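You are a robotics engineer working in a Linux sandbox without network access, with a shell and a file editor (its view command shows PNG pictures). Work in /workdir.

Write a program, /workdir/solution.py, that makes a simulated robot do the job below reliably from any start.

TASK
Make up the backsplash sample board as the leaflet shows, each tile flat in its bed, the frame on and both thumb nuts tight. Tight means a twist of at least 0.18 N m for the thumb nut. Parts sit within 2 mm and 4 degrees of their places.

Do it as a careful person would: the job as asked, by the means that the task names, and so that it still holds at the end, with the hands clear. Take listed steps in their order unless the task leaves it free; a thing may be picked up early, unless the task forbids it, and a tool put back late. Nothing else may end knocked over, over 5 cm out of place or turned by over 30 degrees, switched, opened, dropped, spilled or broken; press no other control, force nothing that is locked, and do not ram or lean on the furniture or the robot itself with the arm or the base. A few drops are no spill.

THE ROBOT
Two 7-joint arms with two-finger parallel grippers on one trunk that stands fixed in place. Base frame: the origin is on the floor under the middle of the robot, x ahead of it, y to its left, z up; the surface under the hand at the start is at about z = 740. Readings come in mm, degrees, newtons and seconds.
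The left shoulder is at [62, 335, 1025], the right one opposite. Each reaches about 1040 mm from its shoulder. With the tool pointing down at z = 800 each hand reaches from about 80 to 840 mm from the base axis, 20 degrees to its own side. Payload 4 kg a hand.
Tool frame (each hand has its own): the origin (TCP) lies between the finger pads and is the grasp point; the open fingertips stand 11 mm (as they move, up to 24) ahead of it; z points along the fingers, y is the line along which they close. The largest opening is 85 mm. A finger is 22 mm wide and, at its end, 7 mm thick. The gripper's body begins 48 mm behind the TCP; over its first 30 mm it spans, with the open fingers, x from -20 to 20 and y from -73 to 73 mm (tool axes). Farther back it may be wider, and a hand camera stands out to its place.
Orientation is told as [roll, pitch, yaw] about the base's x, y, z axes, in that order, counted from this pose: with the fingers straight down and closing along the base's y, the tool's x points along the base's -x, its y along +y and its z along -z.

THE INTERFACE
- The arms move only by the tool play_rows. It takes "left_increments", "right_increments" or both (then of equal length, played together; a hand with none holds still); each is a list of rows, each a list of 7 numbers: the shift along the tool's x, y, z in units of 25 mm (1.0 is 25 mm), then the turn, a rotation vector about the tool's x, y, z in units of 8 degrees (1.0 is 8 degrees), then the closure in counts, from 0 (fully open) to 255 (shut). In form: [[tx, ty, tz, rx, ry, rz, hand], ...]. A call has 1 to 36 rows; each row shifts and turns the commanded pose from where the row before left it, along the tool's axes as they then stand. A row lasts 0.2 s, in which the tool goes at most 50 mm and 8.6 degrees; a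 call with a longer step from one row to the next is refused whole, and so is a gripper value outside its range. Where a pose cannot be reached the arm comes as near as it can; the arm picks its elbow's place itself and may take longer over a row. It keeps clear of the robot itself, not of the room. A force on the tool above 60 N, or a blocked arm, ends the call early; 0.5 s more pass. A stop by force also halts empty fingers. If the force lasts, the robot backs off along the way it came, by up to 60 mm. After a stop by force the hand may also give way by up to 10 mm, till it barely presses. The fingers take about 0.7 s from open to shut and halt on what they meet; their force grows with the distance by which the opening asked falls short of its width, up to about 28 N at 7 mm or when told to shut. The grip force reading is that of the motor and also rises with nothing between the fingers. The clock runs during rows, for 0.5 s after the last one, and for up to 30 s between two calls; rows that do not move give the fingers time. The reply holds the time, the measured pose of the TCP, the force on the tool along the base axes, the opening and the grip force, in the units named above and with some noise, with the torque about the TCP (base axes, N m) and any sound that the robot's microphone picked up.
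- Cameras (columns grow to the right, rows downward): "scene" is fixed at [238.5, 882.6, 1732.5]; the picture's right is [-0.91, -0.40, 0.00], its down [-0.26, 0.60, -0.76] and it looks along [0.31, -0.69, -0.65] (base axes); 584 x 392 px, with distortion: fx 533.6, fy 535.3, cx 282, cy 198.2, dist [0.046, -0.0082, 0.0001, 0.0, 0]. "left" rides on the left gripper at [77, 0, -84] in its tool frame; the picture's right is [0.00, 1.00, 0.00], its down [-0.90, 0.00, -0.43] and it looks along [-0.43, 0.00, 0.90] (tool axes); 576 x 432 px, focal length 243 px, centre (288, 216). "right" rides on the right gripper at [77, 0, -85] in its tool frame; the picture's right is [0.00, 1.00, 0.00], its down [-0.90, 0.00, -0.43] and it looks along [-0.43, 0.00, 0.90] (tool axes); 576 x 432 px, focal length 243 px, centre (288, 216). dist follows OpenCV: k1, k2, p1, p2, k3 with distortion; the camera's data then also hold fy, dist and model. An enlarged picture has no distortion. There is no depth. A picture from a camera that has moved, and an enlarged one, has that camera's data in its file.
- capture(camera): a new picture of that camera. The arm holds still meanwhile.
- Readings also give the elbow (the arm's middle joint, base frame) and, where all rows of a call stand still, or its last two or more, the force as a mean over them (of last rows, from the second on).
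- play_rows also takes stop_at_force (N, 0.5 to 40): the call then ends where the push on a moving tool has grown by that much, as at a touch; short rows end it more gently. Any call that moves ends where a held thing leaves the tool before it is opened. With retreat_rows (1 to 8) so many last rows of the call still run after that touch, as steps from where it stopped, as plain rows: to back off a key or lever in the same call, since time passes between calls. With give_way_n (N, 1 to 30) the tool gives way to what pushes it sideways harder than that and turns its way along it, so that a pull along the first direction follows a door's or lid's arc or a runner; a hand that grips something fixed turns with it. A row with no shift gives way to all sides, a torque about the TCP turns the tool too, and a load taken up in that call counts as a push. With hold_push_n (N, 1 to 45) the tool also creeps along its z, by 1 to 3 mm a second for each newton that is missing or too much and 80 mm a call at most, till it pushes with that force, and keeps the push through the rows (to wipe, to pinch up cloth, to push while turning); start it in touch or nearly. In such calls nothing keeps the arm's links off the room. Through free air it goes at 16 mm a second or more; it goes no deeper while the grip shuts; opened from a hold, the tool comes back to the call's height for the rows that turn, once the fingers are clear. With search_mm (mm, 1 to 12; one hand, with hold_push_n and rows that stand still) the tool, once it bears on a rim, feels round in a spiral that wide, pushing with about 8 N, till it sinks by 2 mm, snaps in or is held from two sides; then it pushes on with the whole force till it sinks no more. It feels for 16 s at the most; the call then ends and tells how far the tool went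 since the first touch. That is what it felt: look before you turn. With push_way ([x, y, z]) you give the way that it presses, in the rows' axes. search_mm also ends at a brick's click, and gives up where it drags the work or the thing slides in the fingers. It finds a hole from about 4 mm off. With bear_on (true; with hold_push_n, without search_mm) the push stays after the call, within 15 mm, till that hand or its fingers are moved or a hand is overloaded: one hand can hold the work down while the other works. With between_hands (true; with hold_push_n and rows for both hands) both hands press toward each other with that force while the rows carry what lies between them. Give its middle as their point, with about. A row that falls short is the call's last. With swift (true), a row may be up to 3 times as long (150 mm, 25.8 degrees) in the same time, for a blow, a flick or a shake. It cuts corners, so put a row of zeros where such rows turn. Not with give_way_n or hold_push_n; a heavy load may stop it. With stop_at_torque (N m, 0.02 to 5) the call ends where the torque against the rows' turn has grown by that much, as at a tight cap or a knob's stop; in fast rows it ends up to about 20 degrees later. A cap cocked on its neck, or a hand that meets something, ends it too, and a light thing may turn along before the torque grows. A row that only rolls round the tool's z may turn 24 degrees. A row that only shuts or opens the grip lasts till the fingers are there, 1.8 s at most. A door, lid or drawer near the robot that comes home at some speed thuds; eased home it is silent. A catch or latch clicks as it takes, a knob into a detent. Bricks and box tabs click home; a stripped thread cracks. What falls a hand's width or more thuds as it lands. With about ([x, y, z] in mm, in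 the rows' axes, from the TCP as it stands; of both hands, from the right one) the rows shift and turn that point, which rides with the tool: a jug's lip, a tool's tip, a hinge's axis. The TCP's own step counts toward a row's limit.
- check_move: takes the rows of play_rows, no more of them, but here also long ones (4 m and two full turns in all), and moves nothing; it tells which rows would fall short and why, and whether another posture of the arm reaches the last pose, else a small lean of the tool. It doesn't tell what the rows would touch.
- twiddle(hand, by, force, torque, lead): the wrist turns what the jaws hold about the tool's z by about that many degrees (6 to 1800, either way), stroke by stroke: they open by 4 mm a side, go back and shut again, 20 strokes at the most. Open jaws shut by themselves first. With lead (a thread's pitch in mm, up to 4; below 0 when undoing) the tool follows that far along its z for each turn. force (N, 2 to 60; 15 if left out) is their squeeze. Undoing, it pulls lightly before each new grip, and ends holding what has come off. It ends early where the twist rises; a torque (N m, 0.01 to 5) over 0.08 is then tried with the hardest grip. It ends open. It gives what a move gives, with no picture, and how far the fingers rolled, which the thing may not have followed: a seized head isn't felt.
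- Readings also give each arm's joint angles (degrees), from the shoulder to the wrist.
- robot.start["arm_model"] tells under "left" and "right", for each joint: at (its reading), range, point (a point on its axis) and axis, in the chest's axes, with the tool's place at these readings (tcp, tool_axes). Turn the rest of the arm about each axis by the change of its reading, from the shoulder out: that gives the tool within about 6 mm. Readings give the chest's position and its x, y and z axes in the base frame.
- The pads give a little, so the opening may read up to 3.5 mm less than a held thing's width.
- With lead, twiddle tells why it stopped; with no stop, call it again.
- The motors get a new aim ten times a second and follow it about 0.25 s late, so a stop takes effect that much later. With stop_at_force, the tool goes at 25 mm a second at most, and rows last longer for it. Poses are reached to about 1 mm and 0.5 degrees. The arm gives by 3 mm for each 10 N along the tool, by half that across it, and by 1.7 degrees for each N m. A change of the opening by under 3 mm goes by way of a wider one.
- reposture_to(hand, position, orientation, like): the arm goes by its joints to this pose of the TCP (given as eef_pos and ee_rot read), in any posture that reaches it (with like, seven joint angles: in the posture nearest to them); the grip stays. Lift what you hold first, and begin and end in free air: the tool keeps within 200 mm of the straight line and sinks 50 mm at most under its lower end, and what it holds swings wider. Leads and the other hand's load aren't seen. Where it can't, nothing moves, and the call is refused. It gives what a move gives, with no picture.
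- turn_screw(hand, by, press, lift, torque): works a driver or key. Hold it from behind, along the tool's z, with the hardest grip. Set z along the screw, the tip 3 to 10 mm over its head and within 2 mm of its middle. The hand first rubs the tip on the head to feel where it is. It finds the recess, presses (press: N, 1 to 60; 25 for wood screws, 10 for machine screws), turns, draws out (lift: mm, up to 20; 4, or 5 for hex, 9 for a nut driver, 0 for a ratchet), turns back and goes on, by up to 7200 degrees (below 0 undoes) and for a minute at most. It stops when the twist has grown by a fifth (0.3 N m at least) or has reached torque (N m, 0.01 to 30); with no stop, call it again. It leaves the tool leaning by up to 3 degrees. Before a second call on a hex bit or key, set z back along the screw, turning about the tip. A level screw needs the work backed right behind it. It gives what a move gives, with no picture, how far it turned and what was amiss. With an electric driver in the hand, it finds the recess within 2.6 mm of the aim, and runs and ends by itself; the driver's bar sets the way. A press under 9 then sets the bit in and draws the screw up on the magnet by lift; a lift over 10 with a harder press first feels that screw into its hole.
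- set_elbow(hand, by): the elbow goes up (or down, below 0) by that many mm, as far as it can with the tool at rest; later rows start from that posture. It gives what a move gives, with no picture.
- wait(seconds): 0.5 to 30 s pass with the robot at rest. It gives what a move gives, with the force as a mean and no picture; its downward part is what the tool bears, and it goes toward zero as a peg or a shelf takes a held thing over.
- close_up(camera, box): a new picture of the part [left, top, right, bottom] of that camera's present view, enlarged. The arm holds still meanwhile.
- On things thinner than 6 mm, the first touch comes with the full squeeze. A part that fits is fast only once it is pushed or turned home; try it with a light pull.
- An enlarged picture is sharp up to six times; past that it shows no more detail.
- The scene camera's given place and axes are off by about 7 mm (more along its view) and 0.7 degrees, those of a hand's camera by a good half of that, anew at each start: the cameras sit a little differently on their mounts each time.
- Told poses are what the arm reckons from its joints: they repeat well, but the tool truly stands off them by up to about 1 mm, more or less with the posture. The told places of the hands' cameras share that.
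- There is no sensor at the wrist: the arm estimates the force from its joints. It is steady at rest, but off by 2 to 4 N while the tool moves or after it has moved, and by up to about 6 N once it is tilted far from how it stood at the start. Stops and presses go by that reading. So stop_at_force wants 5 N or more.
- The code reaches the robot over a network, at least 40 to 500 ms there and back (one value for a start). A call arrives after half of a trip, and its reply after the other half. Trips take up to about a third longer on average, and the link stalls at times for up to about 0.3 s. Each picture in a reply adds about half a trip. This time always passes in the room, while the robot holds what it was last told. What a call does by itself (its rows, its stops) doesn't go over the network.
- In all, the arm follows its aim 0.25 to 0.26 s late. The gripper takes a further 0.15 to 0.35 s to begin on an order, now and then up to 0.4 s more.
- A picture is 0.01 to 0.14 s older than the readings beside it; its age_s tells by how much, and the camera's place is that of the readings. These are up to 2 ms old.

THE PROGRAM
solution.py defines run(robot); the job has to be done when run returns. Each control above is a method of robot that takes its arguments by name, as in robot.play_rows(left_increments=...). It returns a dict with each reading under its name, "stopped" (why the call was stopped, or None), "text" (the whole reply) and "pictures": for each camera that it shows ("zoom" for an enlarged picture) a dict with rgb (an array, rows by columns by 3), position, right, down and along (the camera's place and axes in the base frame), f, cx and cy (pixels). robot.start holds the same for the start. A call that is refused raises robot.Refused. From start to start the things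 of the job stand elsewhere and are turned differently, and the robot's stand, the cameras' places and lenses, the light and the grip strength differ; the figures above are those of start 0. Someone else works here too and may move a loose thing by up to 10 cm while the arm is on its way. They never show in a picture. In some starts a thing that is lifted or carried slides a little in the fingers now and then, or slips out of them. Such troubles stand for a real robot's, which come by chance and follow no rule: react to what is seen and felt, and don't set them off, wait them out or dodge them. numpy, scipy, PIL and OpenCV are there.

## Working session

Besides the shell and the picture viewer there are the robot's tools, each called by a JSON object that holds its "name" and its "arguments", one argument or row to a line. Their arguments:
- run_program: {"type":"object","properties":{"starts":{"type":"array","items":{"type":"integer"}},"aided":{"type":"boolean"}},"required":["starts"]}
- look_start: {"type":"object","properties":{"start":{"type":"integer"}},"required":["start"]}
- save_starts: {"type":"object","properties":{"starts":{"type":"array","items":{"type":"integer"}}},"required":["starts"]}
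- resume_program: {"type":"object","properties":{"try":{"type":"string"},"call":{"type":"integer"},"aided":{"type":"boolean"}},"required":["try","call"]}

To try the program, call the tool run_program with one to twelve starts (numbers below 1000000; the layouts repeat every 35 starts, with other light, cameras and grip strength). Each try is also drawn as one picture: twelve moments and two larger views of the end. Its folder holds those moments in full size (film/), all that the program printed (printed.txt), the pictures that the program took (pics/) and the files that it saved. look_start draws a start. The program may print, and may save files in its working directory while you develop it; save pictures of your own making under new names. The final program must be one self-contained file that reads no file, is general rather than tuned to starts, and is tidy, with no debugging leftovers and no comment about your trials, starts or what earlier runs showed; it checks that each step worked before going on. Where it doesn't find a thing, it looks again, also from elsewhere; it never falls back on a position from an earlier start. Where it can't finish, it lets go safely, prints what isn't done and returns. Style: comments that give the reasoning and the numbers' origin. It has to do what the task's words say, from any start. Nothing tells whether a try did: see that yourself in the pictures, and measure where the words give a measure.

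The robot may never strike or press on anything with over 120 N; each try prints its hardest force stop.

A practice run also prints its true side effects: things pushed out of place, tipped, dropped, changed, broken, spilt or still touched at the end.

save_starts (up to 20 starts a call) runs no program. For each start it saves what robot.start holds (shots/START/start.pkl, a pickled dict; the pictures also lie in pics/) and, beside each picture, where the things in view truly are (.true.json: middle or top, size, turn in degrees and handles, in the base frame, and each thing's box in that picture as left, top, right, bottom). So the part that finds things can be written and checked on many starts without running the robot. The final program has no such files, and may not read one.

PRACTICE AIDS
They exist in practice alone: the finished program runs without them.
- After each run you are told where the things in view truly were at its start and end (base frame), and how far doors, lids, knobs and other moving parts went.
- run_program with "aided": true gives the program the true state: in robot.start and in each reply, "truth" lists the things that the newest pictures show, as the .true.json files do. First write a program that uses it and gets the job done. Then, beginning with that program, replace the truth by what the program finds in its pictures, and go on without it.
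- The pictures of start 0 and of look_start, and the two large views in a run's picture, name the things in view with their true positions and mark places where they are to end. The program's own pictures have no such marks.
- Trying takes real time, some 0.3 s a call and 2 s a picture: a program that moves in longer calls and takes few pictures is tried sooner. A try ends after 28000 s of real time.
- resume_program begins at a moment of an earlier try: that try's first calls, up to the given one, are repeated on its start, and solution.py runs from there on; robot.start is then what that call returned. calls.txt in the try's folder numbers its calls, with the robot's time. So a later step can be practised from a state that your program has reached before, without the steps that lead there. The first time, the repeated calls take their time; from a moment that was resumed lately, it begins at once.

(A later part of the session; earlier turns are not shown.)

```bash
cd /workdir; cat src/b_model.py; cat src/c_edges.py
```

```text
# ---------------------------------------------------------------- the parts and the gripper
# Sizes are those of the kit, in mm. Board axes: x along its length, the red edge at -y, z up from its foot.

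TABLE = 740.0
THICK = 10.0                                       # of every tile
FLOOR, RIB, BEARER, STUD = 14.0, 18.0, 24.3, 44.0  # tops of the beds' floor, the ribs, the frame's bearers, the studs
STUD_X = 122.0
PLAY = 0.5                                         # between a tile and the ribs, on each side
SIZES = {"travertine": (100, 50), "slate": (64, 23), "short black": (40, 23), "long amber": (92, 23),
         "marble": (40, 23), "long black": (92, 23), "medium amber": (64, 23),
         "frame": (276, 190), "nut": (26, 26), "board": (280, 194)}
HEIGHTS = {"frame": 9.0, "nut": 14.0}
BAR_Y, BAR_WIDTH = 85.0, 20.0                      # the frame's long bars
OPENING = (196, 150)                               # the frame's window
# The leaflet's beds in its order, row by row towards the red edge: tile, x, y.
BEDS = [("travertine", -52, 54), ("travertine", 52, 54),
        ("slate", -70, 13.5), ("short black", -14, 13.5), ("long amber", 56, 13.5),
        ("marble", -82, -13.5), ("long black", -12, -13.5), ("medium amber", 70, -13.5),
        ("travertine", -52, -54), ("travertine", 52, -54)]
FRAME_STEP = ("frame", 0, 0)
STEPS = BEDS + [FRAME_STEP, ("nut", -STUD_X, 0), ("nut", STUD_X, 0)]


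def home_of(step):
    """Where a step's part belongs, in the board's axes."""
    kind, x, y = step
    return Pose([x, y, {"frame": BEARER, "nut": BEARER + HEIGHTS["frame"]}.get(kind, FLOOR)])


def tip_reach(opening):
    """How far the fingertips stand ahead of the TCP; they swing on an arc as the gripper shuts."""
    return float(np.interp(opening, [0, 11, 21, 28, 38, 52, 58, 72, 85], [24.3, 24.6, 24.3, 23.9, 22.8, 20.9, 19.6, 16.1, 11.2]))


def counts(opening):
    """The closure that gives this opening."""
    return int(round((85.8 - opening) / 0.339))


class Thing:
    """Something that lies on the table or the board; its pose is that of the middle of its underside."""

    def __init__(self, kind, pose, size=None):
        self.kind, self.pose = kind, pose
        self.size = np.array(SIZES[kind] if size is None else size, float)
        self.height = HEIGHTS.get(kind, THICK)
        self.width = BAR_WIDTH if kind == "frame" else self.size[1]

    @property
    def on_table(self):
        return self.pose.p[2] < TABLE + 3 and self.pose.tilt < 3

    @property
    def top(self):
        return self.outline(0, self.height)[:, 2].max()

    def outline(self, margin=0.0, z=0.0):
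        """The corners, then the middles of the sides."""
        signs = np.array([[1, 1], [1, -1], [-1, -1], [-1, 1], [1, 0], [0, -1], [-1, 0], [0, 1]])
        return self.pose(np.c_[signs * (self.size / 2 + margin), np.full(8, z)])

    def gap(self, other, shifts=(0, 0, 0)):
        """The room between two footprints (separating axes), with this one shifted; below zero they overlap."""
        axes = np.c_[self.pose.R[:2, :2], other.pose.R[:2, :2]]
        halves = np.abs(axes.T @ axes) @ np.r_[self.size, other.size] / 2
        return (np.abs((self.pose.p - other.pose.p + shifts)[..., :2] @ axes) - halves).max(-1)


class Block:
    """A box that may hide edges from a camera, given by its ends along the axes of a pose."""

    def __init__(self, pose, x, y, z):
        ends = np.array([x, y, z], float)
        self.pose, self.half = pose @ Pose(ends.mean(1)), np.abs(ends[:, 1] - ends[:, 0]) / 2

    def hides(self, eye, points):
        """Which points lie behind the box as seen from eye (slab test)."""
        back = self.pose.inverse()
        start = back(eye)
        rays = back(points) - start
        rays = np.where(np.abs(rays) < 1e-9, 1e-9, rays)
        a, b = (-self.half - start) / rays, (self.half - start) / rays
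        enter, leave = np.minimum(a, b).max(-1), np.maximum(a, b).min(-1)
        return (enter < leave) & (enter < 0.995) & (leave > 0)


def gripper_blocks(tool, opening, held=False):
    """Boxes round the palm and the finger links, as the hand cameras see them."""
    half, tip = opening / 2, tip_reach(opening)
    blocks = [Block(tool, (-20, 20), (-42, 42), (-140, -48))]
    for s in (1, -1):
        blocks += [Block(tool, (-12.5, 12.5), (s * (half + (0.6 if held else -1)), s * (half + 9)), (tip - 42, tip + 1)),
                   Block(tool, (-16, 16), (s * (half + 4), s * (half + 22)), (tip - 60, tip - 12)),
                   Block(tool, (-21, 21), (s * 0.85 * half, s * (half + 38)), (-75, tip - 44)),
                   Block(tool, (-21, 21), (s * 0.5 * half, s * 76), (-75, -42))]
        if held:
            # A held thing shows right up to the pads, except where it sinks into them.
            blocks.append(Block(tool, (-11, 11), (s * (half - 2), s * (half + 9)), (tip - 11, tip + 10)))
    return blocks


def part_blocks(kind, pose, margin=0.0):
    """Boxes round a part."""
    x, y = np.array(SIZES[kind]) / 2 + margin
    z = (0, HEIGHTS.get(kind, THICK) + margin)
    if kind == "frame":
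        inner_x, inner_y = np.array(OPENING) / 2 - margin
        return [block for s in (1, -1) for block in (Block(pose, (-x, x), (s * inner_y, s * y), z),
                                                     Block(pose, (s * inner_x, s * x), (-y, y), z))]
    return [Block(pose, (-x, x), (-y, y), z)]


class Shape:
    """Short straight pieces of a thing's edges, in the thing's own axes.

    A rim is given by its section: the corners (outward, height) of the wall from the top face down.
    A white rim is known to be brighter than what lies beside it.
    """

    def __init__(self):
        self.pieces, self.white = [], []
        self.blocks = []  # where the thing hides its own edges

    def piece(self, middle, half, out, section, white=False):
        corners = [middle + out * r + UP * z for r, z in section]
        faces = [UP] + [unit(out * (a[1] - b[1]) + UP * (b[0] - a[0])) for a, b in zip(section, section[1:])] + [-UP]
        for i, corner in enumerate(corners):
            self.pieces.append([corner, half, out, faces[i], faces[i + 1], corners[min(i + 1, len(corners) - 1)]])
            self.white.append(white)

    def frame(self, z):
        self.rectangle((0, 0, z), SIZES["frame"], FRAME_SECTION)
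        return self.rectangle((0, 0, z), OPENING, FRAME_SECTION, hole=True)

    def rectangle(self, middle, size, section, hole=False, white=False, piece=10.0, trim=2.0):
        for out in np.array([[1, 0, 0], [-1, 0, 0], [0, 1, 0], [0, -1, 0]]):
            along = np.abs(np.cross(out, UP))
            run = along[:2] @ size - 2 * trim
            n = max(2, int(round(run / piece)))
            for i in range(n):
                self.piece(middle + out * np.r_[size, 0] / 2 + along * run * ((i + 0.5) / n - 0.5), along * run / n / 2,
                           -out if hole else out, section, white)
        return self

    def circle(self, diameter, section, n, hole=False):
        for angle in np.arange(n) * 360.0 / n:
            out = heading(angle)
            self.piece(out * diameter / 2, heading(angle + 90) * diameter / n, -out if hole else out, section)
        return self

    def done(self):
        self.points, self.halves, self.outs, self.upper, self.lower, self.nexts = np.array(self.pieces, float).transpose(1, 0, 2)
        self.white = np.array(self.white)
        self.on_top = self.upper[:, 2] > 0.999
        return self

    def about(self, point):
        """The same shape with its origin at this point."""
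        shape = copy(self)
        shape.points, shape.nexts = self.points - point, self.nexts - point
        return shape


TILE_SECTION = [(-0.92, THICK), (0, THICK - 1.1), (0, 1.2)]  # the edges are bevelled
RIB_SECTION = [(0, RIB), (-0.35, FLOOR)]
FRAME_SECTION = [(-0.5, 9), (0, 8.4), (-0.3, 0)]


def board_shape(laid=(), ribs_only=False):
    """What shows of the board: the ribs round the empty beds and the tiles in the others, or the frame once it is on."""
    if FRAME_STEP in laid:
        return Shape().frame(BEARER).done()
    shape = Shape().rectangle((0, 0, 0), (213, 167), RIB_SECTION, white=True)
    for s in (1, -1):
        shape.blocks += [Block(ORIGIN, (s * 108, s * 135.5), (-50.5, 50.5), (FLOOR, BEARER)),
                         Block(ORIGIN, (s * (STUD_X - 4), s * (STUD_X + 4)), (-4, 4), (BEARER, STUD))]
    for bed in BEDS:
        kind, x, y = bed
        if bed in laid:
            if not ribs_only:
                shape.rectangle((x, y, FLOOR), SIZES[kind], TILE_SECTION[:2])
            half_x, half_y = np.array(SIZES[kind]) / 2
            shape.blocks.append(Block(home_of(bed), (-half_x, half_x), (-half_y, half_y), (0, TILE_SECTION[1][1])))
        else:
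            shape.rectangle((x, y, 0), np.add(SIZES[kind], 2 * PLAY), RIB_SECTION, hole=True, white=True, trim=3)
    return shape.done()


GRID = board_shape()
SHAPES = {kind: Shape().rectangle((0, 0, 0), SIZES[kind], TILE_SECTION, piece=5).done() for kind, _, _ in BEDS}
SHAPES["frame"] = Shape().frame(0).done()
SHAPES["nut"] = Shape().circle(24, [(0, 14)], 24).circle(6.6, [(0, 14)], 12, hole=True).done()  # inside the knurling


# ---------------------------------------------------------------- measuring a pose by its edges

def contrast(slope):
    """The size of a change of colour; a change of hue counts more than one of brightness, which shadows cause too."""
    grey = slope.mean(-1)
    return np.sqrt(grey ** 2 + 2 * ((slope - grey[..., None]) ** 2).sum(-1))


class Profiles:
    """How strongly the picture changes across each visible piece of a shape, near where it is expected."""

    def __init__(self, view, pose, shape, reach, blocks=(), held=False):
        points, halves, outs = pose(shape.points), shape.halves @ pose.R.T, shape.outs @ pose.R.T
        eye = view.camera.p
        upper, lower = (((eye - points) * (face @ pose.R.T)).sum(1) > 0 for face in (shape.upper, shape.lower))
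        uv = view.project(points)
        along = (view.project(points + halves) - view.project(points - halves)) / 2
        normal = along[:, ::-1] * [1, -1] / np.maximum(np.linalg.norm(along, axis=1, keepdims=True), 1e-6)
        normal *= np.sign(((view.project(points + outs) - uv) * normal).sum(1))[:, None]
        # A crease that lies within 2.5 pixels of the next edge cannot be told from it.
        crease = upper & lower
        seen = upper & ~(crease & (((view.project(pose(shape.nexts)) - uv) * normal).sum(1) < 2.5))
        seen &= view.inside(uv - along, 4) & view.inside(uv + along, 4)
        for block in list(blocks) + gripper_blocks(view.tool, view.opening, held):
            seen &= ~(block.hides(eye, points - halves) | block.hides(eye, points + halves))
        for block in shape.blocks:
            ends = (shape.points - shape.halves, shape.points + shape.halves)
            seen &= ~np.any([block.hides(pose.inverse()(eye), end) for end in ends], 0)
        self.view, self.index = view, np.flatnonzero(seen)
        if not seen.any():
            return
        self.local, self.uv, self.normal, self.crease = shape.points[seen], uv[seen], normal[seen], crease[seen]
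        self.scale = view.f / view.camera.inverse()(points[seen])[:, 2]
        self.step = 0.5 if reach * self.scale.max() < 30 else 1.0
        half = int(np.ceil((reach * self.scale.max() + 3) / self.step))
        self.offsets = np.arange(-half, half + 1) * self.step
        lines = self.uv[:, None] + along[seen][:, None] * np.linspace(-1, 1, 9)[None, :, None]
        grid = (lines[:, :, None] + self.normal[:, None, None] * self.offsets[None, None, :, None]).astype(np.float32)
        colours = cv2.remap(view.tones, grid.reshape(-1, len(self.offsets), 2), None, cv2.INTER_LINEAR,
                            borderMode=cv2.BORDER_REPLICATE).reshape(len(self.uv), 9, -1, 3).mean(1)
        slope = np.gradient(colours, self.step, axis=1)
        self.change = np.where(shape.white[seen, None], np.maximum(-slope.mean(2), 0), contrast(slope))

    def shift(self, pose, camera=None):
        """How many pixels each piece lies outside where it was expected, for another pose."""
        return ((self.view.project(pose(self.local), camera) - self.uv) * self.normal).sum(1)

    def rates(self, pose):
        return np.array([self.shift(pose.nudged(q * 0.1)) - self.shift(pose) for q in np.eye(6)]).T * 10

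    def peaks(self, reach):
        """The strongest edge within reach of each piece: its offset in pixels and its weight."""
        near = np.abs(self.offsets) <= np.maximum(reach * self.scale, 1.3)[:, None]
        k = np.clip(np.where(near, self.change, -1).argmax(1), 1, len(self.offsets) - 2)
        a, b, c = (self.change[np.arange(len(k)), k + i] for i in (-1, 0, 1))
        found = (b >= a) & (b >= c) & (b > 1.5)
        offset = self.offsets[k] + self.step * np.clip(0.5 * (a - c) / np.minimum(a - 2 * b + c, -1e-6), -1, 1)
        return offset, found * np.minimum(1, b / 8) ** 0.5 * np.where(self.crease, 0.7, 1.0)


def profiles(views, pose, shape, reach, blocks=(), held=False):
    return [p for p in (Profiles(view, pose, shape, reach, blocks, held) for view in views) if len(p.index)]


def search(views, pose, shape, spread, blocks=(), held=False):
    """The pose within +-spread (mm, degrees) at which the edges fit best: a swarm of trials, coarse to fine."""
    spread = np.maximum(np.array(spread, float), 1e-3)
    radius = np.linalg.norm(shape.points[:, :2], axis=1).max()
    reach = np.linalg.norm(spread[:3]) + np.radians(np.linalg.norm(spread[3:] * [0.4, 0.6, 1])) * radius
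    seen = profiles(views, pose, shape, reach, blocks, held)
    if not seen:
        return pose
    rates = [p.rates(pose) for p in seen]
    moves = np.concatenate([r / p.scale[:, None] for r, p in zip(rates, seen)])
    random = np.random.default_rng(0)
    trials = random.uniform(-spread, spread, (8000, 6))
    blur = max(reach / 12, 0.3)
    while True:
        score = np.zeros(len(trials), np.float32)
        for p, rate in zip(seen, rates):
            width = blur * np.median(p.scale) / p.step
            strength = np.sqrt(p.change).astype(np.float32) * np.where(p.crease, 0.55, 1.0).astype(np.float32)[:, None]
            strength = cv2.GaussianBlur(cv2.dilate(strength, np.ones((1, 2 * int(width / 2) + 1))), (0, 1), max(0.5, 0.7 * width))
            columns = np.clip(np.rint(trials @ rate.T / p.step).astype(int) + len(p.offsets) // 2, 0, len(p.offsets) - 1)
            score += strength[np.arange(len(strength)), columns].sum(1)
        score *= 1 - 0.01 * ((trials / spread) ** 2).sum(1)
        best = trials[np.argsort(-score)[:60]]
        if blur < 0.16:
            return pose.nudged(best[0])
        cloud = np.linalg.cholesky(np.linalg.inv(moves.T @ moves / len(moves) / (0.6 * blur) ** 2 + np.diag((spread / 3) ** -2.0)))
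        trials = np.clip(np.r_[best, np.repeat(best, 40, 0) + random.normal(size=(2400, 6)) @ cloud.T], -spread, spread)
        blur *= 0.6


class Fit:
    """A measured pose, with the share of the visible outline and the number of pieces that agree with it."""

    def __init__(self, pose, support=0.0, count=0):
        self.pose, self.support, self.count = pose, support, count

    @property
    def merit(self):
        """For comparing fits of one shape in the same pictures."""
        return self.count * self.support ** 2


def refine(views, pose, shape, freedom, blocks=(), held=False, expected=None):
    """Least-squares pose from the edges; freedom gives the spread allowed about the expected pose."""
    freedom = np.maximum(np.array(freedom, float), 1e-3)
    expected = expected or pose
    for reach in (0.6, 0.45, 0.4):
        seen = profiles(views, pose, shape, reach, blocks, held)
        if not seen:
            return Fit(pose)
        offset, weight = (np.concatenate(column) for column in zip(*[p.peaks(reach) for p in seen]))
        scale = np.concatenate([p.scale for p in seen])
        noise = np.hypot(0.3, 0.05 * scale)
        rates = np.concatenate([p.rates(pose) for p in seen])
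        q, pull = np.zeros(6), pose.offset_to(expected)
        for width in (4, 3, 2, 2):
            trust = (weight / noise) ** 2 / (1 + ((offset - rates @ q) / noise / width) ** 2) ** 2
            normal = rates.T @ (rates * trust[:, None]) + np.diag(freedom ** -2.0)
            q = np.linalg.solve(normal, rates.T @ (trust * offset) + pull / freedom ** 2)
        pose = pose.nudged(q)
    good = (weight > 0.3) & (np.abs(offset - rates @ q) < np.maximum(0.9, 0.25 * scale))
    outline = ~np.concatenate([p.crease for p in seen])
    return Fit(pose, float(good[outline].mean()) if outline.any() else 0.0, int(good.sum()))


def locate(views, pose, shape, spread, blocks=(), held=False):
    spread = np.array(spread, float)
    found = search(views, pose, shape, spread, blocks, held)
    if np.abs(pose.offset_to(found)).max() > 2.5:
        found = search(views, found, shape, np.minimum(spread, 2.0), blocks, held)
    return refine(views, found, shape, spread * 0.7, blocks, held, expected=pose)


def fit_mount(views, board):
    """The camera's true place on the hand, and the board's, from views of the ribs at several turns."""
    mount = MOUNT
    for spread in ((16, 16, 16, 1.2, 1.2, 3), (2.5, 2.5, 3, 0.6, 0.6, 0.8)):
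        marks = []
        for view in views:
            view.camera = view.tool @ mount
            fit = locate([view], board, GRID, spread)
            if fit.support > 0.5:
                marks += [(p, *p.peaks(0.6)) for p in profiles([view], fit.pose, GRID, 0.6)]
        if len(marks) < 2:
            break

        def misses(q):
            pose, fixed = board.nudged(np.r_[q[:2], 0, 0, 0, q[2]]), MOUNT.nudged(q[3:])
            # The last terms hold the mount to the errors that the robot's data allow it.
            return np.concatenate([((p.shift(pose, p.view.tool @ fixed) - offset) * weight / p.scale)[weight > 0]
                                   for p, offset, weight in marks] + [q[3:] / [4, 4, 6, 0.4, 0.4, 0.4] * 2])

        q = least_squares(misses, np.zeros(9), loss="soft_l1", f_scale=0.5).x
        mount, board, miss = MOUNT.nudged(q[3:]), board.nudged(np.r_[q[:2], 0, 0, 0, q[2]]), np.median(np.abs(misses(q)))
    if len(marks) < len(views) or miss > 0.6:
        raise Trouble("the views of the board do not agree")
    return mount, board
```

```bash
cd /workdir; cat src/d_survey.py
```

```text
# ---------------------------------------------------------------- finding the parts on the table

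CELL = 2.0                          # mm; about what the survey pictures resolve
CORNER = np.array([420.0, -880.0])  # the map covers all that the arms can reach in front of the robot
CELLS = (320, 880)
BINS = 16                           # directions in which edges are told apart
# Each material beside the grey table, which cancels the light and the camera's cast:
# log of the brightness ratio and its tolerance, log of the red/blue ratio and its tolerance.
LOOKS = {"frame": (-0.8, 0.6, 0.45, 0.4), "travertine": (0.25, 0.2, 0.27, 0.15), "amber": (-0.7, 0.35, 1.17, 0.35),
         "black": (-1.35, 0.45, -0.05, 0.25), "marble": (0.35, 0.25, 0.1, 0.15), "nut": (-0.3, 1.0, 1.3, 0.9),
         "slate": (-0.1, 0.2, -0.12, 0.1)}


def material(kind):
    return kind.split()[-1]


def cell_of(points):
    index = np.rint((np.asarray(points)[..., :2] - CORNER) / CELL).astype(int)
    return np.clip(index[..., 0], 0, CELLS[0] - 1), np.clip(index[..., 1], 0, CELLS[1] - 1)


def convex_cover(rows, columns):
    hull = cv2.convexHull(np.c_[columns, rows].astype(np.int32))
    return cv2.fillConvexPoly(np.zeros(CELLS, np.uint8), hull, 1) > 0


def footprint(thing, margin=0.0):
    return convex_cover(*cell_of(thing.outline(margin)))


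class Plan:
    """The survey pictures joined into one view from above, true to scale at the height z."""

    def __init__(self, views, z):
        self.z = z
        places = np.dstack([CORNER + CELL * np.stack(np.indices(CELLS), -1), np.full(CELLS, z)])
        self.rgb = np.zeros(CELLS + (3,), np.float32)
        self.source = np.full(CELLS, -1)
        slopes = np.zeros((2,) + self.rgb.shape, np.float32)
        nearest = np.full(CELLS, np.inf)
        for number, view in enumerate(views):
            uv = view.project(places).astype(np.float32)
            off = np.where(view.inside(uv, 4), gap_xy(places, view.middle_at(z)), np.inf)
            taken = off < nearest
            for block in gripper_blocks(view.tool, view.opening):
                taken[taken] = ~block.hides(view.camera.p, places[taken])
            nearest[taken], self.source[taken] = off[taken], number
            self.rgb[taken] = cv2.remap(view.rgb, uv, None, cv2.INTER_LINEAR)[taken]
            # Slopes are taken picture by picture, so that the seams make no edges.
            slopes[:, taken] = np.array(np.gradient(cv2.remap(view.tones, uv, None, cv2.INTER_LINEAR), axis=(0, 1)))[:, taken]
        change = np.array([contrast(slopes[0] * np.float32(np.cos(a)) + slopes[1] * np.float32(np.sin(a)))
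                           for a in np.arange(BINS) * np.pi / BINS])
        strongest = change.max(0)
        # An edge counts up to 1, mostly in its own direction, and may lie a cell or two off.
        self.edges = [cv2.blur(cv2.dilate(c / (c + 5) * (c / (strongest + 1e-3)) ** 4, np.ones((3, 3))), (3, 3)) for c in change]
        # Plain ground: stretches without edges that are larger than the largest tile (1250 cells).
        smooth = ((cv2.blur(strongest, (3, 3)) < 3) & (self.source >= 0)).astype(np.uint8)
        _, self.patches, stats, _ = cv2.connectedComponentsWithStats(cv2.morphologyEx(smooth, cv2.MORPH_OPEN, np.ones((3, 3))),
                                                                     connectivity=4)
        self.plain = (stats[:, cv2.CC_STAT_AREA] > 1500)[self.patches] & (self.patches > 0)
        self.plain_cells = np.argwhere(self.plain[::3, ::3]) * 3

    def match(self, shape, yaws, spared):
        """For each cell, how well the shape's top outline fits there, and at which yaw.

        The worst side weighs most, except that so many sides are spared.
        """
        pad = 100
        edges = [np.pad(edge, pad) for edge in self.edges]
        points, outs = shape.points[shape.on_top], shape.outs[shape.on_top]
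        facing = np.arctan2(outs[:, 1], outs[:, 0])
        side_of = np.rint(facing / (np.pi / 2)).astype(int) % 4
        best, turn = np.zeros(CELLS, np.float32), np.zeros(CELLS, np.float32)
        for yaw in yaws:
            sides = np.zeros((4,) + CELLS, np.float32)
            steps = np.rint(points @ rot_z(yaw).T / CELL).astype(int) + pad
            bins = np.rint((facing + np.radians(yaw)) / np.pi * BINS).astype(int) % BINS
            for (i, j, _), k, side in zip(steps, bins, side_of):
                sides[side] += edges[k][i:i + CELLS[0], j:j + CELLS[1]]
            sides /= np.bincount(side_of).astype(np.float32)[:, None, None]
            score = np.sqrt(np.maximum(sides.mean(0) * (np.sort(sides, 0)[spared] if spared else sides.min(0)), 0))
            turn[score > best] = yaw
            best = np.maximum(best, score)
        return cv2.blur(best, (3, 3)), turn

    def candidates(self, shape, yaws, most, within=True, spared=0):
        """The best separate matches, as (score, pose of the shape)."""
        score, turn = self.match(shape, yaws, spared)
        score *= within
        found = []
        for _ in range(most):
            i, j = np.unravel_index(score.argmax(), CELLS)
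            place = np.r_[CORNER + CELL * np.array([i, j]), self.z - shape.points[:, 2].max()]
            found.append((float(score[i, j]), flat(place, turn[i, j])))
            cv2.circle(score, (int(j), int(i)), 8, 0, -1)
        return found

    def unlikeness(self, thing):
        """How far the face of a supposed part is from its material's colour, and from being even."""
        face = footprint(thing, -4) & (self.source >= 0)
        if thing.kind == "frame":
            face &= ~footprint(Thing("opening", thing.pose, (204, 158)))
        if face.sum() < 10 or not len(self.plain_cells):
            return 1.0
        source = np.bincount(self.source[face]).argmax()
        colours = np.log(self.rgb[face & (self.source == source)] + 4)
        away = np.linalg.norm(self.plain_cells - cell_of(thing.pose.p), axis=1) + 200 * (self.source[tuple(self.plain_cells.T)] != source)
        ground = np.log(np.median(self.rgb[tuple(self.plain_cells[np.argsort(away)[:200]].T)], 0) + 4)
        colour = np.median(colours, 0)
        uneven = np.percentile(np.abs(colours - colour).max(1), 70)
        light, light_range, warmth, warmth_range = LOOKS[material(thing.kind)]
        colour -= ground
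        return (0.05 * ((colour.mean() - light) / light_range) ** 2 + 0.05 * ((colour[0] - colour[2] - warmth) / warmth_range) ** 2
                + 0.3 * max(0.0, uneven - (0.5 if thing.kind == "nut" else 0.2)))

    def rated(self, kind, within, spared=0):
        """Supposed parts of a kind with their ratings."""
        yaws = [0] if kind == "nut" else range(0, 180, 2 if kind == "frame" else 4)
        things = [(score, Thing(kind, pose)) for score, pose in self.candidates(SHAPES[kind], yaws, 50, within, spared)]
        return [(score - self.unlikeness(thing), thing) for score, thing in things if score > 0.4]

    def table_top(self, things):
        """The bare table and what lies under the things: the plain ground that reaches in between them."""
        between = convex_cover(*cell_of(np.concatenate([thing.outline(-12) for thing in things])))
        top = np.isin(self.patches, np.unique(self.patches[between & self.plain]))
        # In deep shade the table's end may not show, so nothing beyond the outermost things counts.
        hull = convex_cover(*np.nonzero((top | between) & between.any(0)))
        for thing in things:
            top |= footprint(thing, 20)  # with its shadow
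        return (cv2.morphologyEx(top.astype(np.uint8), cv2.MORPH_CLOSE, np.ones((9, 9))) > 0) & hull


def find_parts(views, board, kinds, known, within, doubts):
    """Parts of these kinds that lie on the table beside the known ones, and the table top.

    doubts are supposed parts that a close look did not bear out.
    """
    found = []
    plan = Plan(views, TABLE + THICK)
    # Parts lie on plain ground, which rules out the leaflet's pictures and the clutter beyond.
    within = within & (cv2.blur(plan.plain.astype(np.float32), (71, 71)) > 0.1) & ~footprint(board)
    for kind in sorted(set(kinds), key=lambda kind: (list(LOOKS).index(material(kind)), -SIZES[kind][0])):
        apart = [board] + [other for other in known if other.on_table or material(other.kind) == material(kind)]
        # The leaflet stands at the back and pictures the parts, so what lies far back counts for less.
        rated = [(rating - doubt_of(thing, doubts) - 0.002 * max(0.0, thing.pose.p[0] - 900), thing)
                 for rating, thing in plan.rated(kind, within)]
        for rating, thing in sorted(rated, key=lambda pair: -pair[0]):
            # True parts rate 0.55 to 0.85, chance likenesses in the room mostly under 0.4.
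            if (rating > 0.45 and kinds.count(kind) > sum(other.kind == kind for other in found)
                    and all(thing.gap(other) > -5 for other in found + apart if other.kind != "frame")):
                found.append(thing)
    return known + found, Plan(views, TABLE).table_top(known + found + [board])


def doubt_of(thing, doubts):
    return 0.1 * sum(doubt.kind == thing.kind and gap_xy(doubt.pose.p, thing.pose.p) < 6 for doubt in doubts)


def locate_leaning(views, thing, reach):
    """Fit a part that may lean on others. The search holds for small turns only, so it sets out from several leans."""
    most = 5 if thing.kind == "frame" else 12
    leans = [(0, 0), (1.5, 0), (-1.5, 0), (0, 1), (0, -1)]
    spread = (reach, reach, 8, most, 0.7 * most, 0 if thing.kind == "nut" else 0.6 * most)
    lift = Pose(UP * thing.height)
    starts = [(thing.pose @ lift).nudged([0, 0, 0, most * x, most * y, 0]) @ lift.inverse() for x, y in leans]
    best = max((locate(views, start, SHAPES[thing.kind], spread) for start in starts), key=lambda fit: fit.merit)
    return max(best, locate(views, best.pose, SHAPES[thing.kind], np.multiply(spread, 0.4)), key=lambda fit: fit.merit)


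def find_dropped(views, lost, others, doubts):
    """A part that fell near its last known pose, on whatever lay there; None if it does not show."""
    near = footprint(Thing("near", lost.pose.at(TABLE), (220, 220)))
    alike = [other for other in others if material(other.kind) == material(lost.kind)]
    guesses = []
    for height in (2, 12, 22, 32):
        plan = Plan(views[:1], TABLE + height + lost.height)
        # It may touch a part of its own colour, so one side need not show.
        rated = [(rating - doubt_of(thing, doubts), thing) for rating, thing in plan.rated(lost.kind, near, spared=1)
                 if not any(covers(other, thing) for other in alike)]
        guesses += [(plan.unlikeness(thing), thing) for _, thing in sorted(rated, key=lambda pair: -pair[0])[:2]]
    found = []
    for unlikeness, guess in guesses:
        fit = locate_leaning(views, guess, 12 if lost.kind == "frame" else 6)
        thing = Thing(lost.kind, fit.pose)
        if thing.outline()[:, 2].min() > TABLE - 4 and not any(covers(other, thing) for other in alike):
            found.append((fit.support - unlikeness - doubt_of(thing, doubts), thing))
    rating, thing = max(found, key=lambda pair: pair[0], default=(0, None))
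    return thing if rating > 0.4 else None


def covers(other, thing):
    """Whether a supposed part is no more than a piece of another one's face."""
    corners = np.abs(other.pose.inverse()(thing.outline()[:4]))
    return (corners < np.r_[other.size / 2 + 5, 9]).all()
```

```bash
cd /workdir; cat src/e_plan.py
```

```text
# ---------------------------------------------------------------- planning: reach and room

# Shoulder to wrist is 735 mm with the arm straight, and the wrist is up to 135 mm above the shoulder.
REACH = 705.0        # level distance from the shoulder at which the fingers can still stand upright
TIP_TO_WRIST = 333.0
MOST_LEAN = 50.0     # beyond it the gripper's body would come near the table
WINDOW = 112.0       # the last joint has room to spare at tool yaws within this of 180
FINGER_WIDTH, FINGER_THICK = 22.0, 7.0
SPARE = 5.0          # between each open finger and the part
OVERHANG = 30.0      # the most by which the board may pass the table's edge: every press then still lands over the table
# Plans are compared by their effort, in mm of sliding; picking up and putting down a part counts as much as 100.
HANDLING = 100.0


def in_reach(hand, points, spare=0.0):
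    return gap_xy(points, hand.shoulder) <= REACH - spare


def wrist_yaws(yaw):
    """The tool yaws that the wrist allows for a grip along yaw, the more relaxed one first."""
    yaws = [y for y in (yaw % 180, yaw % 180 + 180) if abs(y - 180) <= WINDOW]
    return sorted(yaws, key=lambda y: abs(y - 180))


def grips_on(kind):
    """Where a part may be gripped, in its own axes; the fingers close along y."""
    if kind == "frame":
        return [flat([x, y, 0], 0) for x in (0, 25, -25) for y in (BAR_Y, -BAR_Y)]
    return [flat([0, 0, 0], yaw) for yaw in (range(0, 180, 30) if kind == "nut" else [0])]


def jaws(part, grip):
    """The footprint of the open fingers round a part."""
    return Thing("jaws", part.pose @ grip, (FINGER_WIDTH + 2, part.width + 2 * (SPARE + FINGER_THICK)))


def crowded(part, other, shifts, spare=0.0):
    """Whether the shifted part would lie too near the other for being put down and picked up again."""
    fingers = jaws(part, grips_on(part.kind)[0])
    return (part.gap(other, shifts) < 9 + spare) | (fingers.gap(other, shifts) < 6 + spare)


def level_shifts(most, step):
    ticks = np.arange(-most, most + 1, step)
    return np.array([[x, y, 0.0] for x in ticks for y in ticks])


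def swept(thing, shift):
    """The footprints that a thing passes through."""
    shares = np.linspace(0, 1, 2 + int(np.linalg.norm(shift) / 15))
    return [Thing(thing.kind, thing.pose.shifted(share * shift)) for share in shares]


def pressing_pose(hand, part):
    """Shut fingertips that bear on a part with their near edge, leaning out as far as the arm's length asks."""
    spots = [[0, BAR_Y, 0], [0, -BAR_Y, 0], [108, 0, 0], [-108, 0, 0]] if part.kind == "frame" else [[0, 0, 0]]
    point = min(part.pose(spots), key=lambda spot: gap_xy(spot, hand.shoulder)) + UP * part.height
    out = at_height(point - hand.shoulder, 0)
    lean = np.degrees(np.arcsin(np.clip((np.linalg.norm(out) - REACH + 5) / TIP_TO_WRIST, 0, 1)))
    axes = tool_axes(azimuth(out) + 180, np.cross(unit(out), UP) * np.clip(lean, 8, MOST_LEAN))
    return Pose(point - axes @ [-FINGER_WIDTH / 2, 0, tip_reach(0)], axes)


class Layout:
    """What lies where, and where things can go. Plans name the loose parts that are in their way."""

    def __init__(self, hands):
        self.hands = hands
        self.board = None
        self.parts = []
        self.cramped = []  # places beside which the fingers did not get down to the table
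        self.top = np.zeros(CELLS, bool)
        self.room = None

    def known_ground(self):
        """Where parts may be: anywhere at first, later within 100 mm of the table top seen so far."""
        return True if self.room is None else self.room > -100

    def add_table(self, top):
        self.top |= top
        inside, outside = (cv2.distanceTransform(m.astype(np.uint8), cv2.DIST_L2, 5) for m in (self.top, ~self.top))
        self.room = CELL * (inside - outside)

    def edge_room(self, thing, shifts):
        """How far the shifted thing stays from the table's edge and from the fixed things on it."""
        return self.room[cell_of(thing.outline() + np.asarray(shifts)[..., None, :])].min(-1)

    def around(self, thing):
        """The others that lie on the table."""
        return [other for other in [self.board] + self.parts if other is not thing and other.on_table]

    def reaching(self, point):
        """The hands that reach a point, the nearer one first; if neither does, the nearer one."""
        hands = sorted(self.hands, key=lambda hand: gap_xy(point, hand.shoulder))
        return [hand for hand in hands if in_reach(hand, point)] or hands[:1]

    def grip_free(self, part, grip, hand, shifts=(0, 0, 0), spare=0.0):
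        fingers = jaws(part, grip)
        # The straight arm has some 10 mm more to give, which will do for a part that has dropped on others.
        free = in_reach(hand, fingers.pose.p + shifts, 3 * spare if part.on_table else 3 * spare - 10)
        for other in self.around(part) if part.on_table else []:
            # The board is taller than the fingers' slim ends.
            free = free & (fingers.gap(other, shifts) > spare + (4 if other is self.board else 0))
        for place in self.cramped:
            free = free & (gap_xy(fingers.pose.p + shifts, place) > 5 + 2 * spare)
        return free

    def free_grips(self, part, hand):
        return [grip for grip in grips_on(part.kind) if self.grip_free(part, grip, hand)]

    def able(self, part):
        """The hands that can grip a part as it lies."""
        return [hand for hand in self.reaching(part.pose.p) if self.free_grips(part, hand)]

    def in_way(self, thing, shifts):
        """For each of the others, whether it lies in the way of each straight slide."""
        ways = np.linspace(0.1, 1, 10)[:, None, None] * shifts
        return {other: thing.gap(other, ways).min(0) < min(8, thing.gap(other) - 1) for other in self.around(thing)}

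    def cheapest(self, effort, blocked, what):
        """The index of the best choice, and the parts in its way; those that cannot be gripped are more work."""
        for other, mask in blocked.items():
            work = {"board": np.inf, "frame": 10}.get(other.kind) or (1 if self.able(other) else 2.5)
            effort = effort + np.where(mask, work * HANDLING, 0)
        if not np.isfinite(effort).any():
            raise Trouble(f"there is no room {what}")
        best = int(effort.argmin())
        return best, [other for other, mask in blocked.items() if mask[best]]

    def plan_slide(self, part, takers, keep_clear):
        """A hand and a shift that draw the part out of the way and to where it can be gripped, at best by a taker."""
        def can_take(hands):
            free = [[self.grip_free(part, grip, hand, shifts, 4) for grip in grips_on(part.kind)] for hand in hands]
            return np.any(np.all(np.array(free)[:, :2], 1) if part.kind == "frame" else np.any(free, 1), 0)

        def beyond(places):
            return np.maximum(np.min([gap_xy(places, hand.shoulder) for hand in self.hands], 0) - REACH, 0)

        shifts = level_shifts(320, 10)
        shifts = shifts[(self.edge_room(part, shifts) > (0 if part.kind == "frame" else 8)) & shifts.any(1)]
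        # A slide that ends where the part cannot be gripped is good for clearing the way or for coming nearer.
        left = beyond(part.pose.p + shifts)
        partway = np.where(bool(keep_clear) | (left < beyond(part.pose.p) - 15), 4 * HANDLING + 4 * left, np.inf)
        effort = np.linalg.norm(shifts, axis=1) + np.select([can_take(takers), can_take(self.hands)], [0, HANDLING], partway)
        for share in (0.25, 0.5, 0.75):
            effort[self.edge_room(part, share * shifts) < -10] += 2 * HANDLING
        for zone in keep_clear:
            effort[part.gap(zone, shifts) < 16] = np.inf
        efforts = []
        for hand in self.hands:
            tool = pressing_pose(hand, part)
            wrist = tool.p - (TIP_TO_WRIST - tip_reach(0)) * tool.R[:, 2]
            efforts.append(np.where(in_reach(hand, wrist, -10) & in_reach(hand, wrist + shifts, -5), effort + 3 * tool.tilt, np.inf))
        best, blockers = self.cheapest(np.min(efforts, 0), self.in_way(part, shifts), f"to slide the {part.kind}")
        return self.hands[np.argmin(efforts, 0)[best]], shifts[best], blockers

    def spots(self, kind, hands, spare=0.0):
        """Where on the table all these hands reach a part: for each of six turns, the part and its places."""
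        places = level_shifts(700, 10)
        places = places[np.all([in_reach(hand, places, 8 + spare) for hand in hands], 0) & (places[:, 0] > CORNER[0])]
        trials = [Thing(kind, flat(UP * TABLE, self.board.pose.yaw + turn)) for turn in range(0, 180, 30)]
        return [(trial, places[self.edge_room(trial, places) > 3]) for trial in trials]

    def plan_place(self, part, hands, takers, keep_clear):
        """A pose on the table at which all these hands can grip the part, and at best one of the takers too."""
        poses, efforts, blocked = [], [], {other: [] for other in self.around(part)}
        for trial, places in self.spots(part.kind, hands):
            effort = 0.1 * (gap_xy(places, part.pose.p) + abs(wrap(trial.pose.yaw - part.pose.yaw, 180)))
            effort += HANDLING / 3 * ~np.any([in_reach(taker, places, 8) for taker in takers], 0)
            for zone in keep_clear:
                effort[crowded(trial, zone, places, 6)] = np.inf
            for place in self.cramped:
                effort[gap_xy(places, place) < 20] = np.inf
            for other, masks in blocked.items():
                masks.append(crowded(trial, other, places))
                effort += 0.2 * HANDLING * crowded(trial, other, places, 8)
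            poses += [trial.pose.shifted(place) for place in places]
            efforts.append(effort)
        blocked = {other: np.concatenate(masks) for other, masks in blocked.items()}
        best, blockers = self.cheapest(np.concatenate(efforts), blocked, f"to put the {part.kind} down")
        return poses[best], blockers

    def board_effort(self, steps, shifts, spare):
        """What these steps take in hand-overs with the board so shifted; infinite if one of them cannot be done."""
        def reached(hands, points):
            return np.any([in_reach(hand, p + shifts, spare) for p in self.board.pose(points) for hand in hands], 0)

        effort = np.zeros(len(shifts))
        for step in steps:
            owners = [self.reaching(part.pose.p) for part in self.parts if part.kind == step[0]]
            if step == FRAME_STEP:
                for hands in owners:
                    effort[~reached(hands[:1], [grip.p for grip in grips_on("frame")[:2]])] = np.inf
                continue
            effort[~reached(self.hands, [home_of(step).p])] = np.inf
            effort += HANDLING * np.any([~reached(hands, [home_of(step).p]) for hands in owners], 0)
        # A hand-over needs a spot that both hands reach, which the board may cover.
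        asking = np.flatnonzero(np.isfinite(effort) & (effort > 0))
        largest = max((step[0] for step in steps if step != FRAME_STEP), key=lambda kind: SIZES[kind][0], default="nut")
        covered = [crowded(trial, self.board, places[:, None] - shifts[asking], spare / 2).all(0)
                   for trial, places in self.spots(largest, self.hands, spare / 2)]
        effort[asking[np.all(covered, 0)]] = np.inf
        return effort

    def plan_board(self, steps):
        """The best shift of the board for these steps, or None if they can be done as it lies."""
        if np.isfinite(self.board_effort(steps, np.zeros((1, 3)), 0)[0]):
            return None, []
        shifts = level_shifts(320, 8)
        # The map stops some 5 mm short of the table's real edge.
        over = -5 - self.edge_room(self.board, shifts)
        shifts, over = shifts[over < OVERHANG], np.maximum(over[over < OVERHANG], 0)
        effort = 2 * np.linalg.norm(shifts, axis=1) + 8 * over + 0.7 * self.board_effort(steps, shifts, 12)
        best, blockers = self.cheapest(effort, self.in_way(self.board, shifts), "to bring the board within reach")
        return shifts[best], blockers
```

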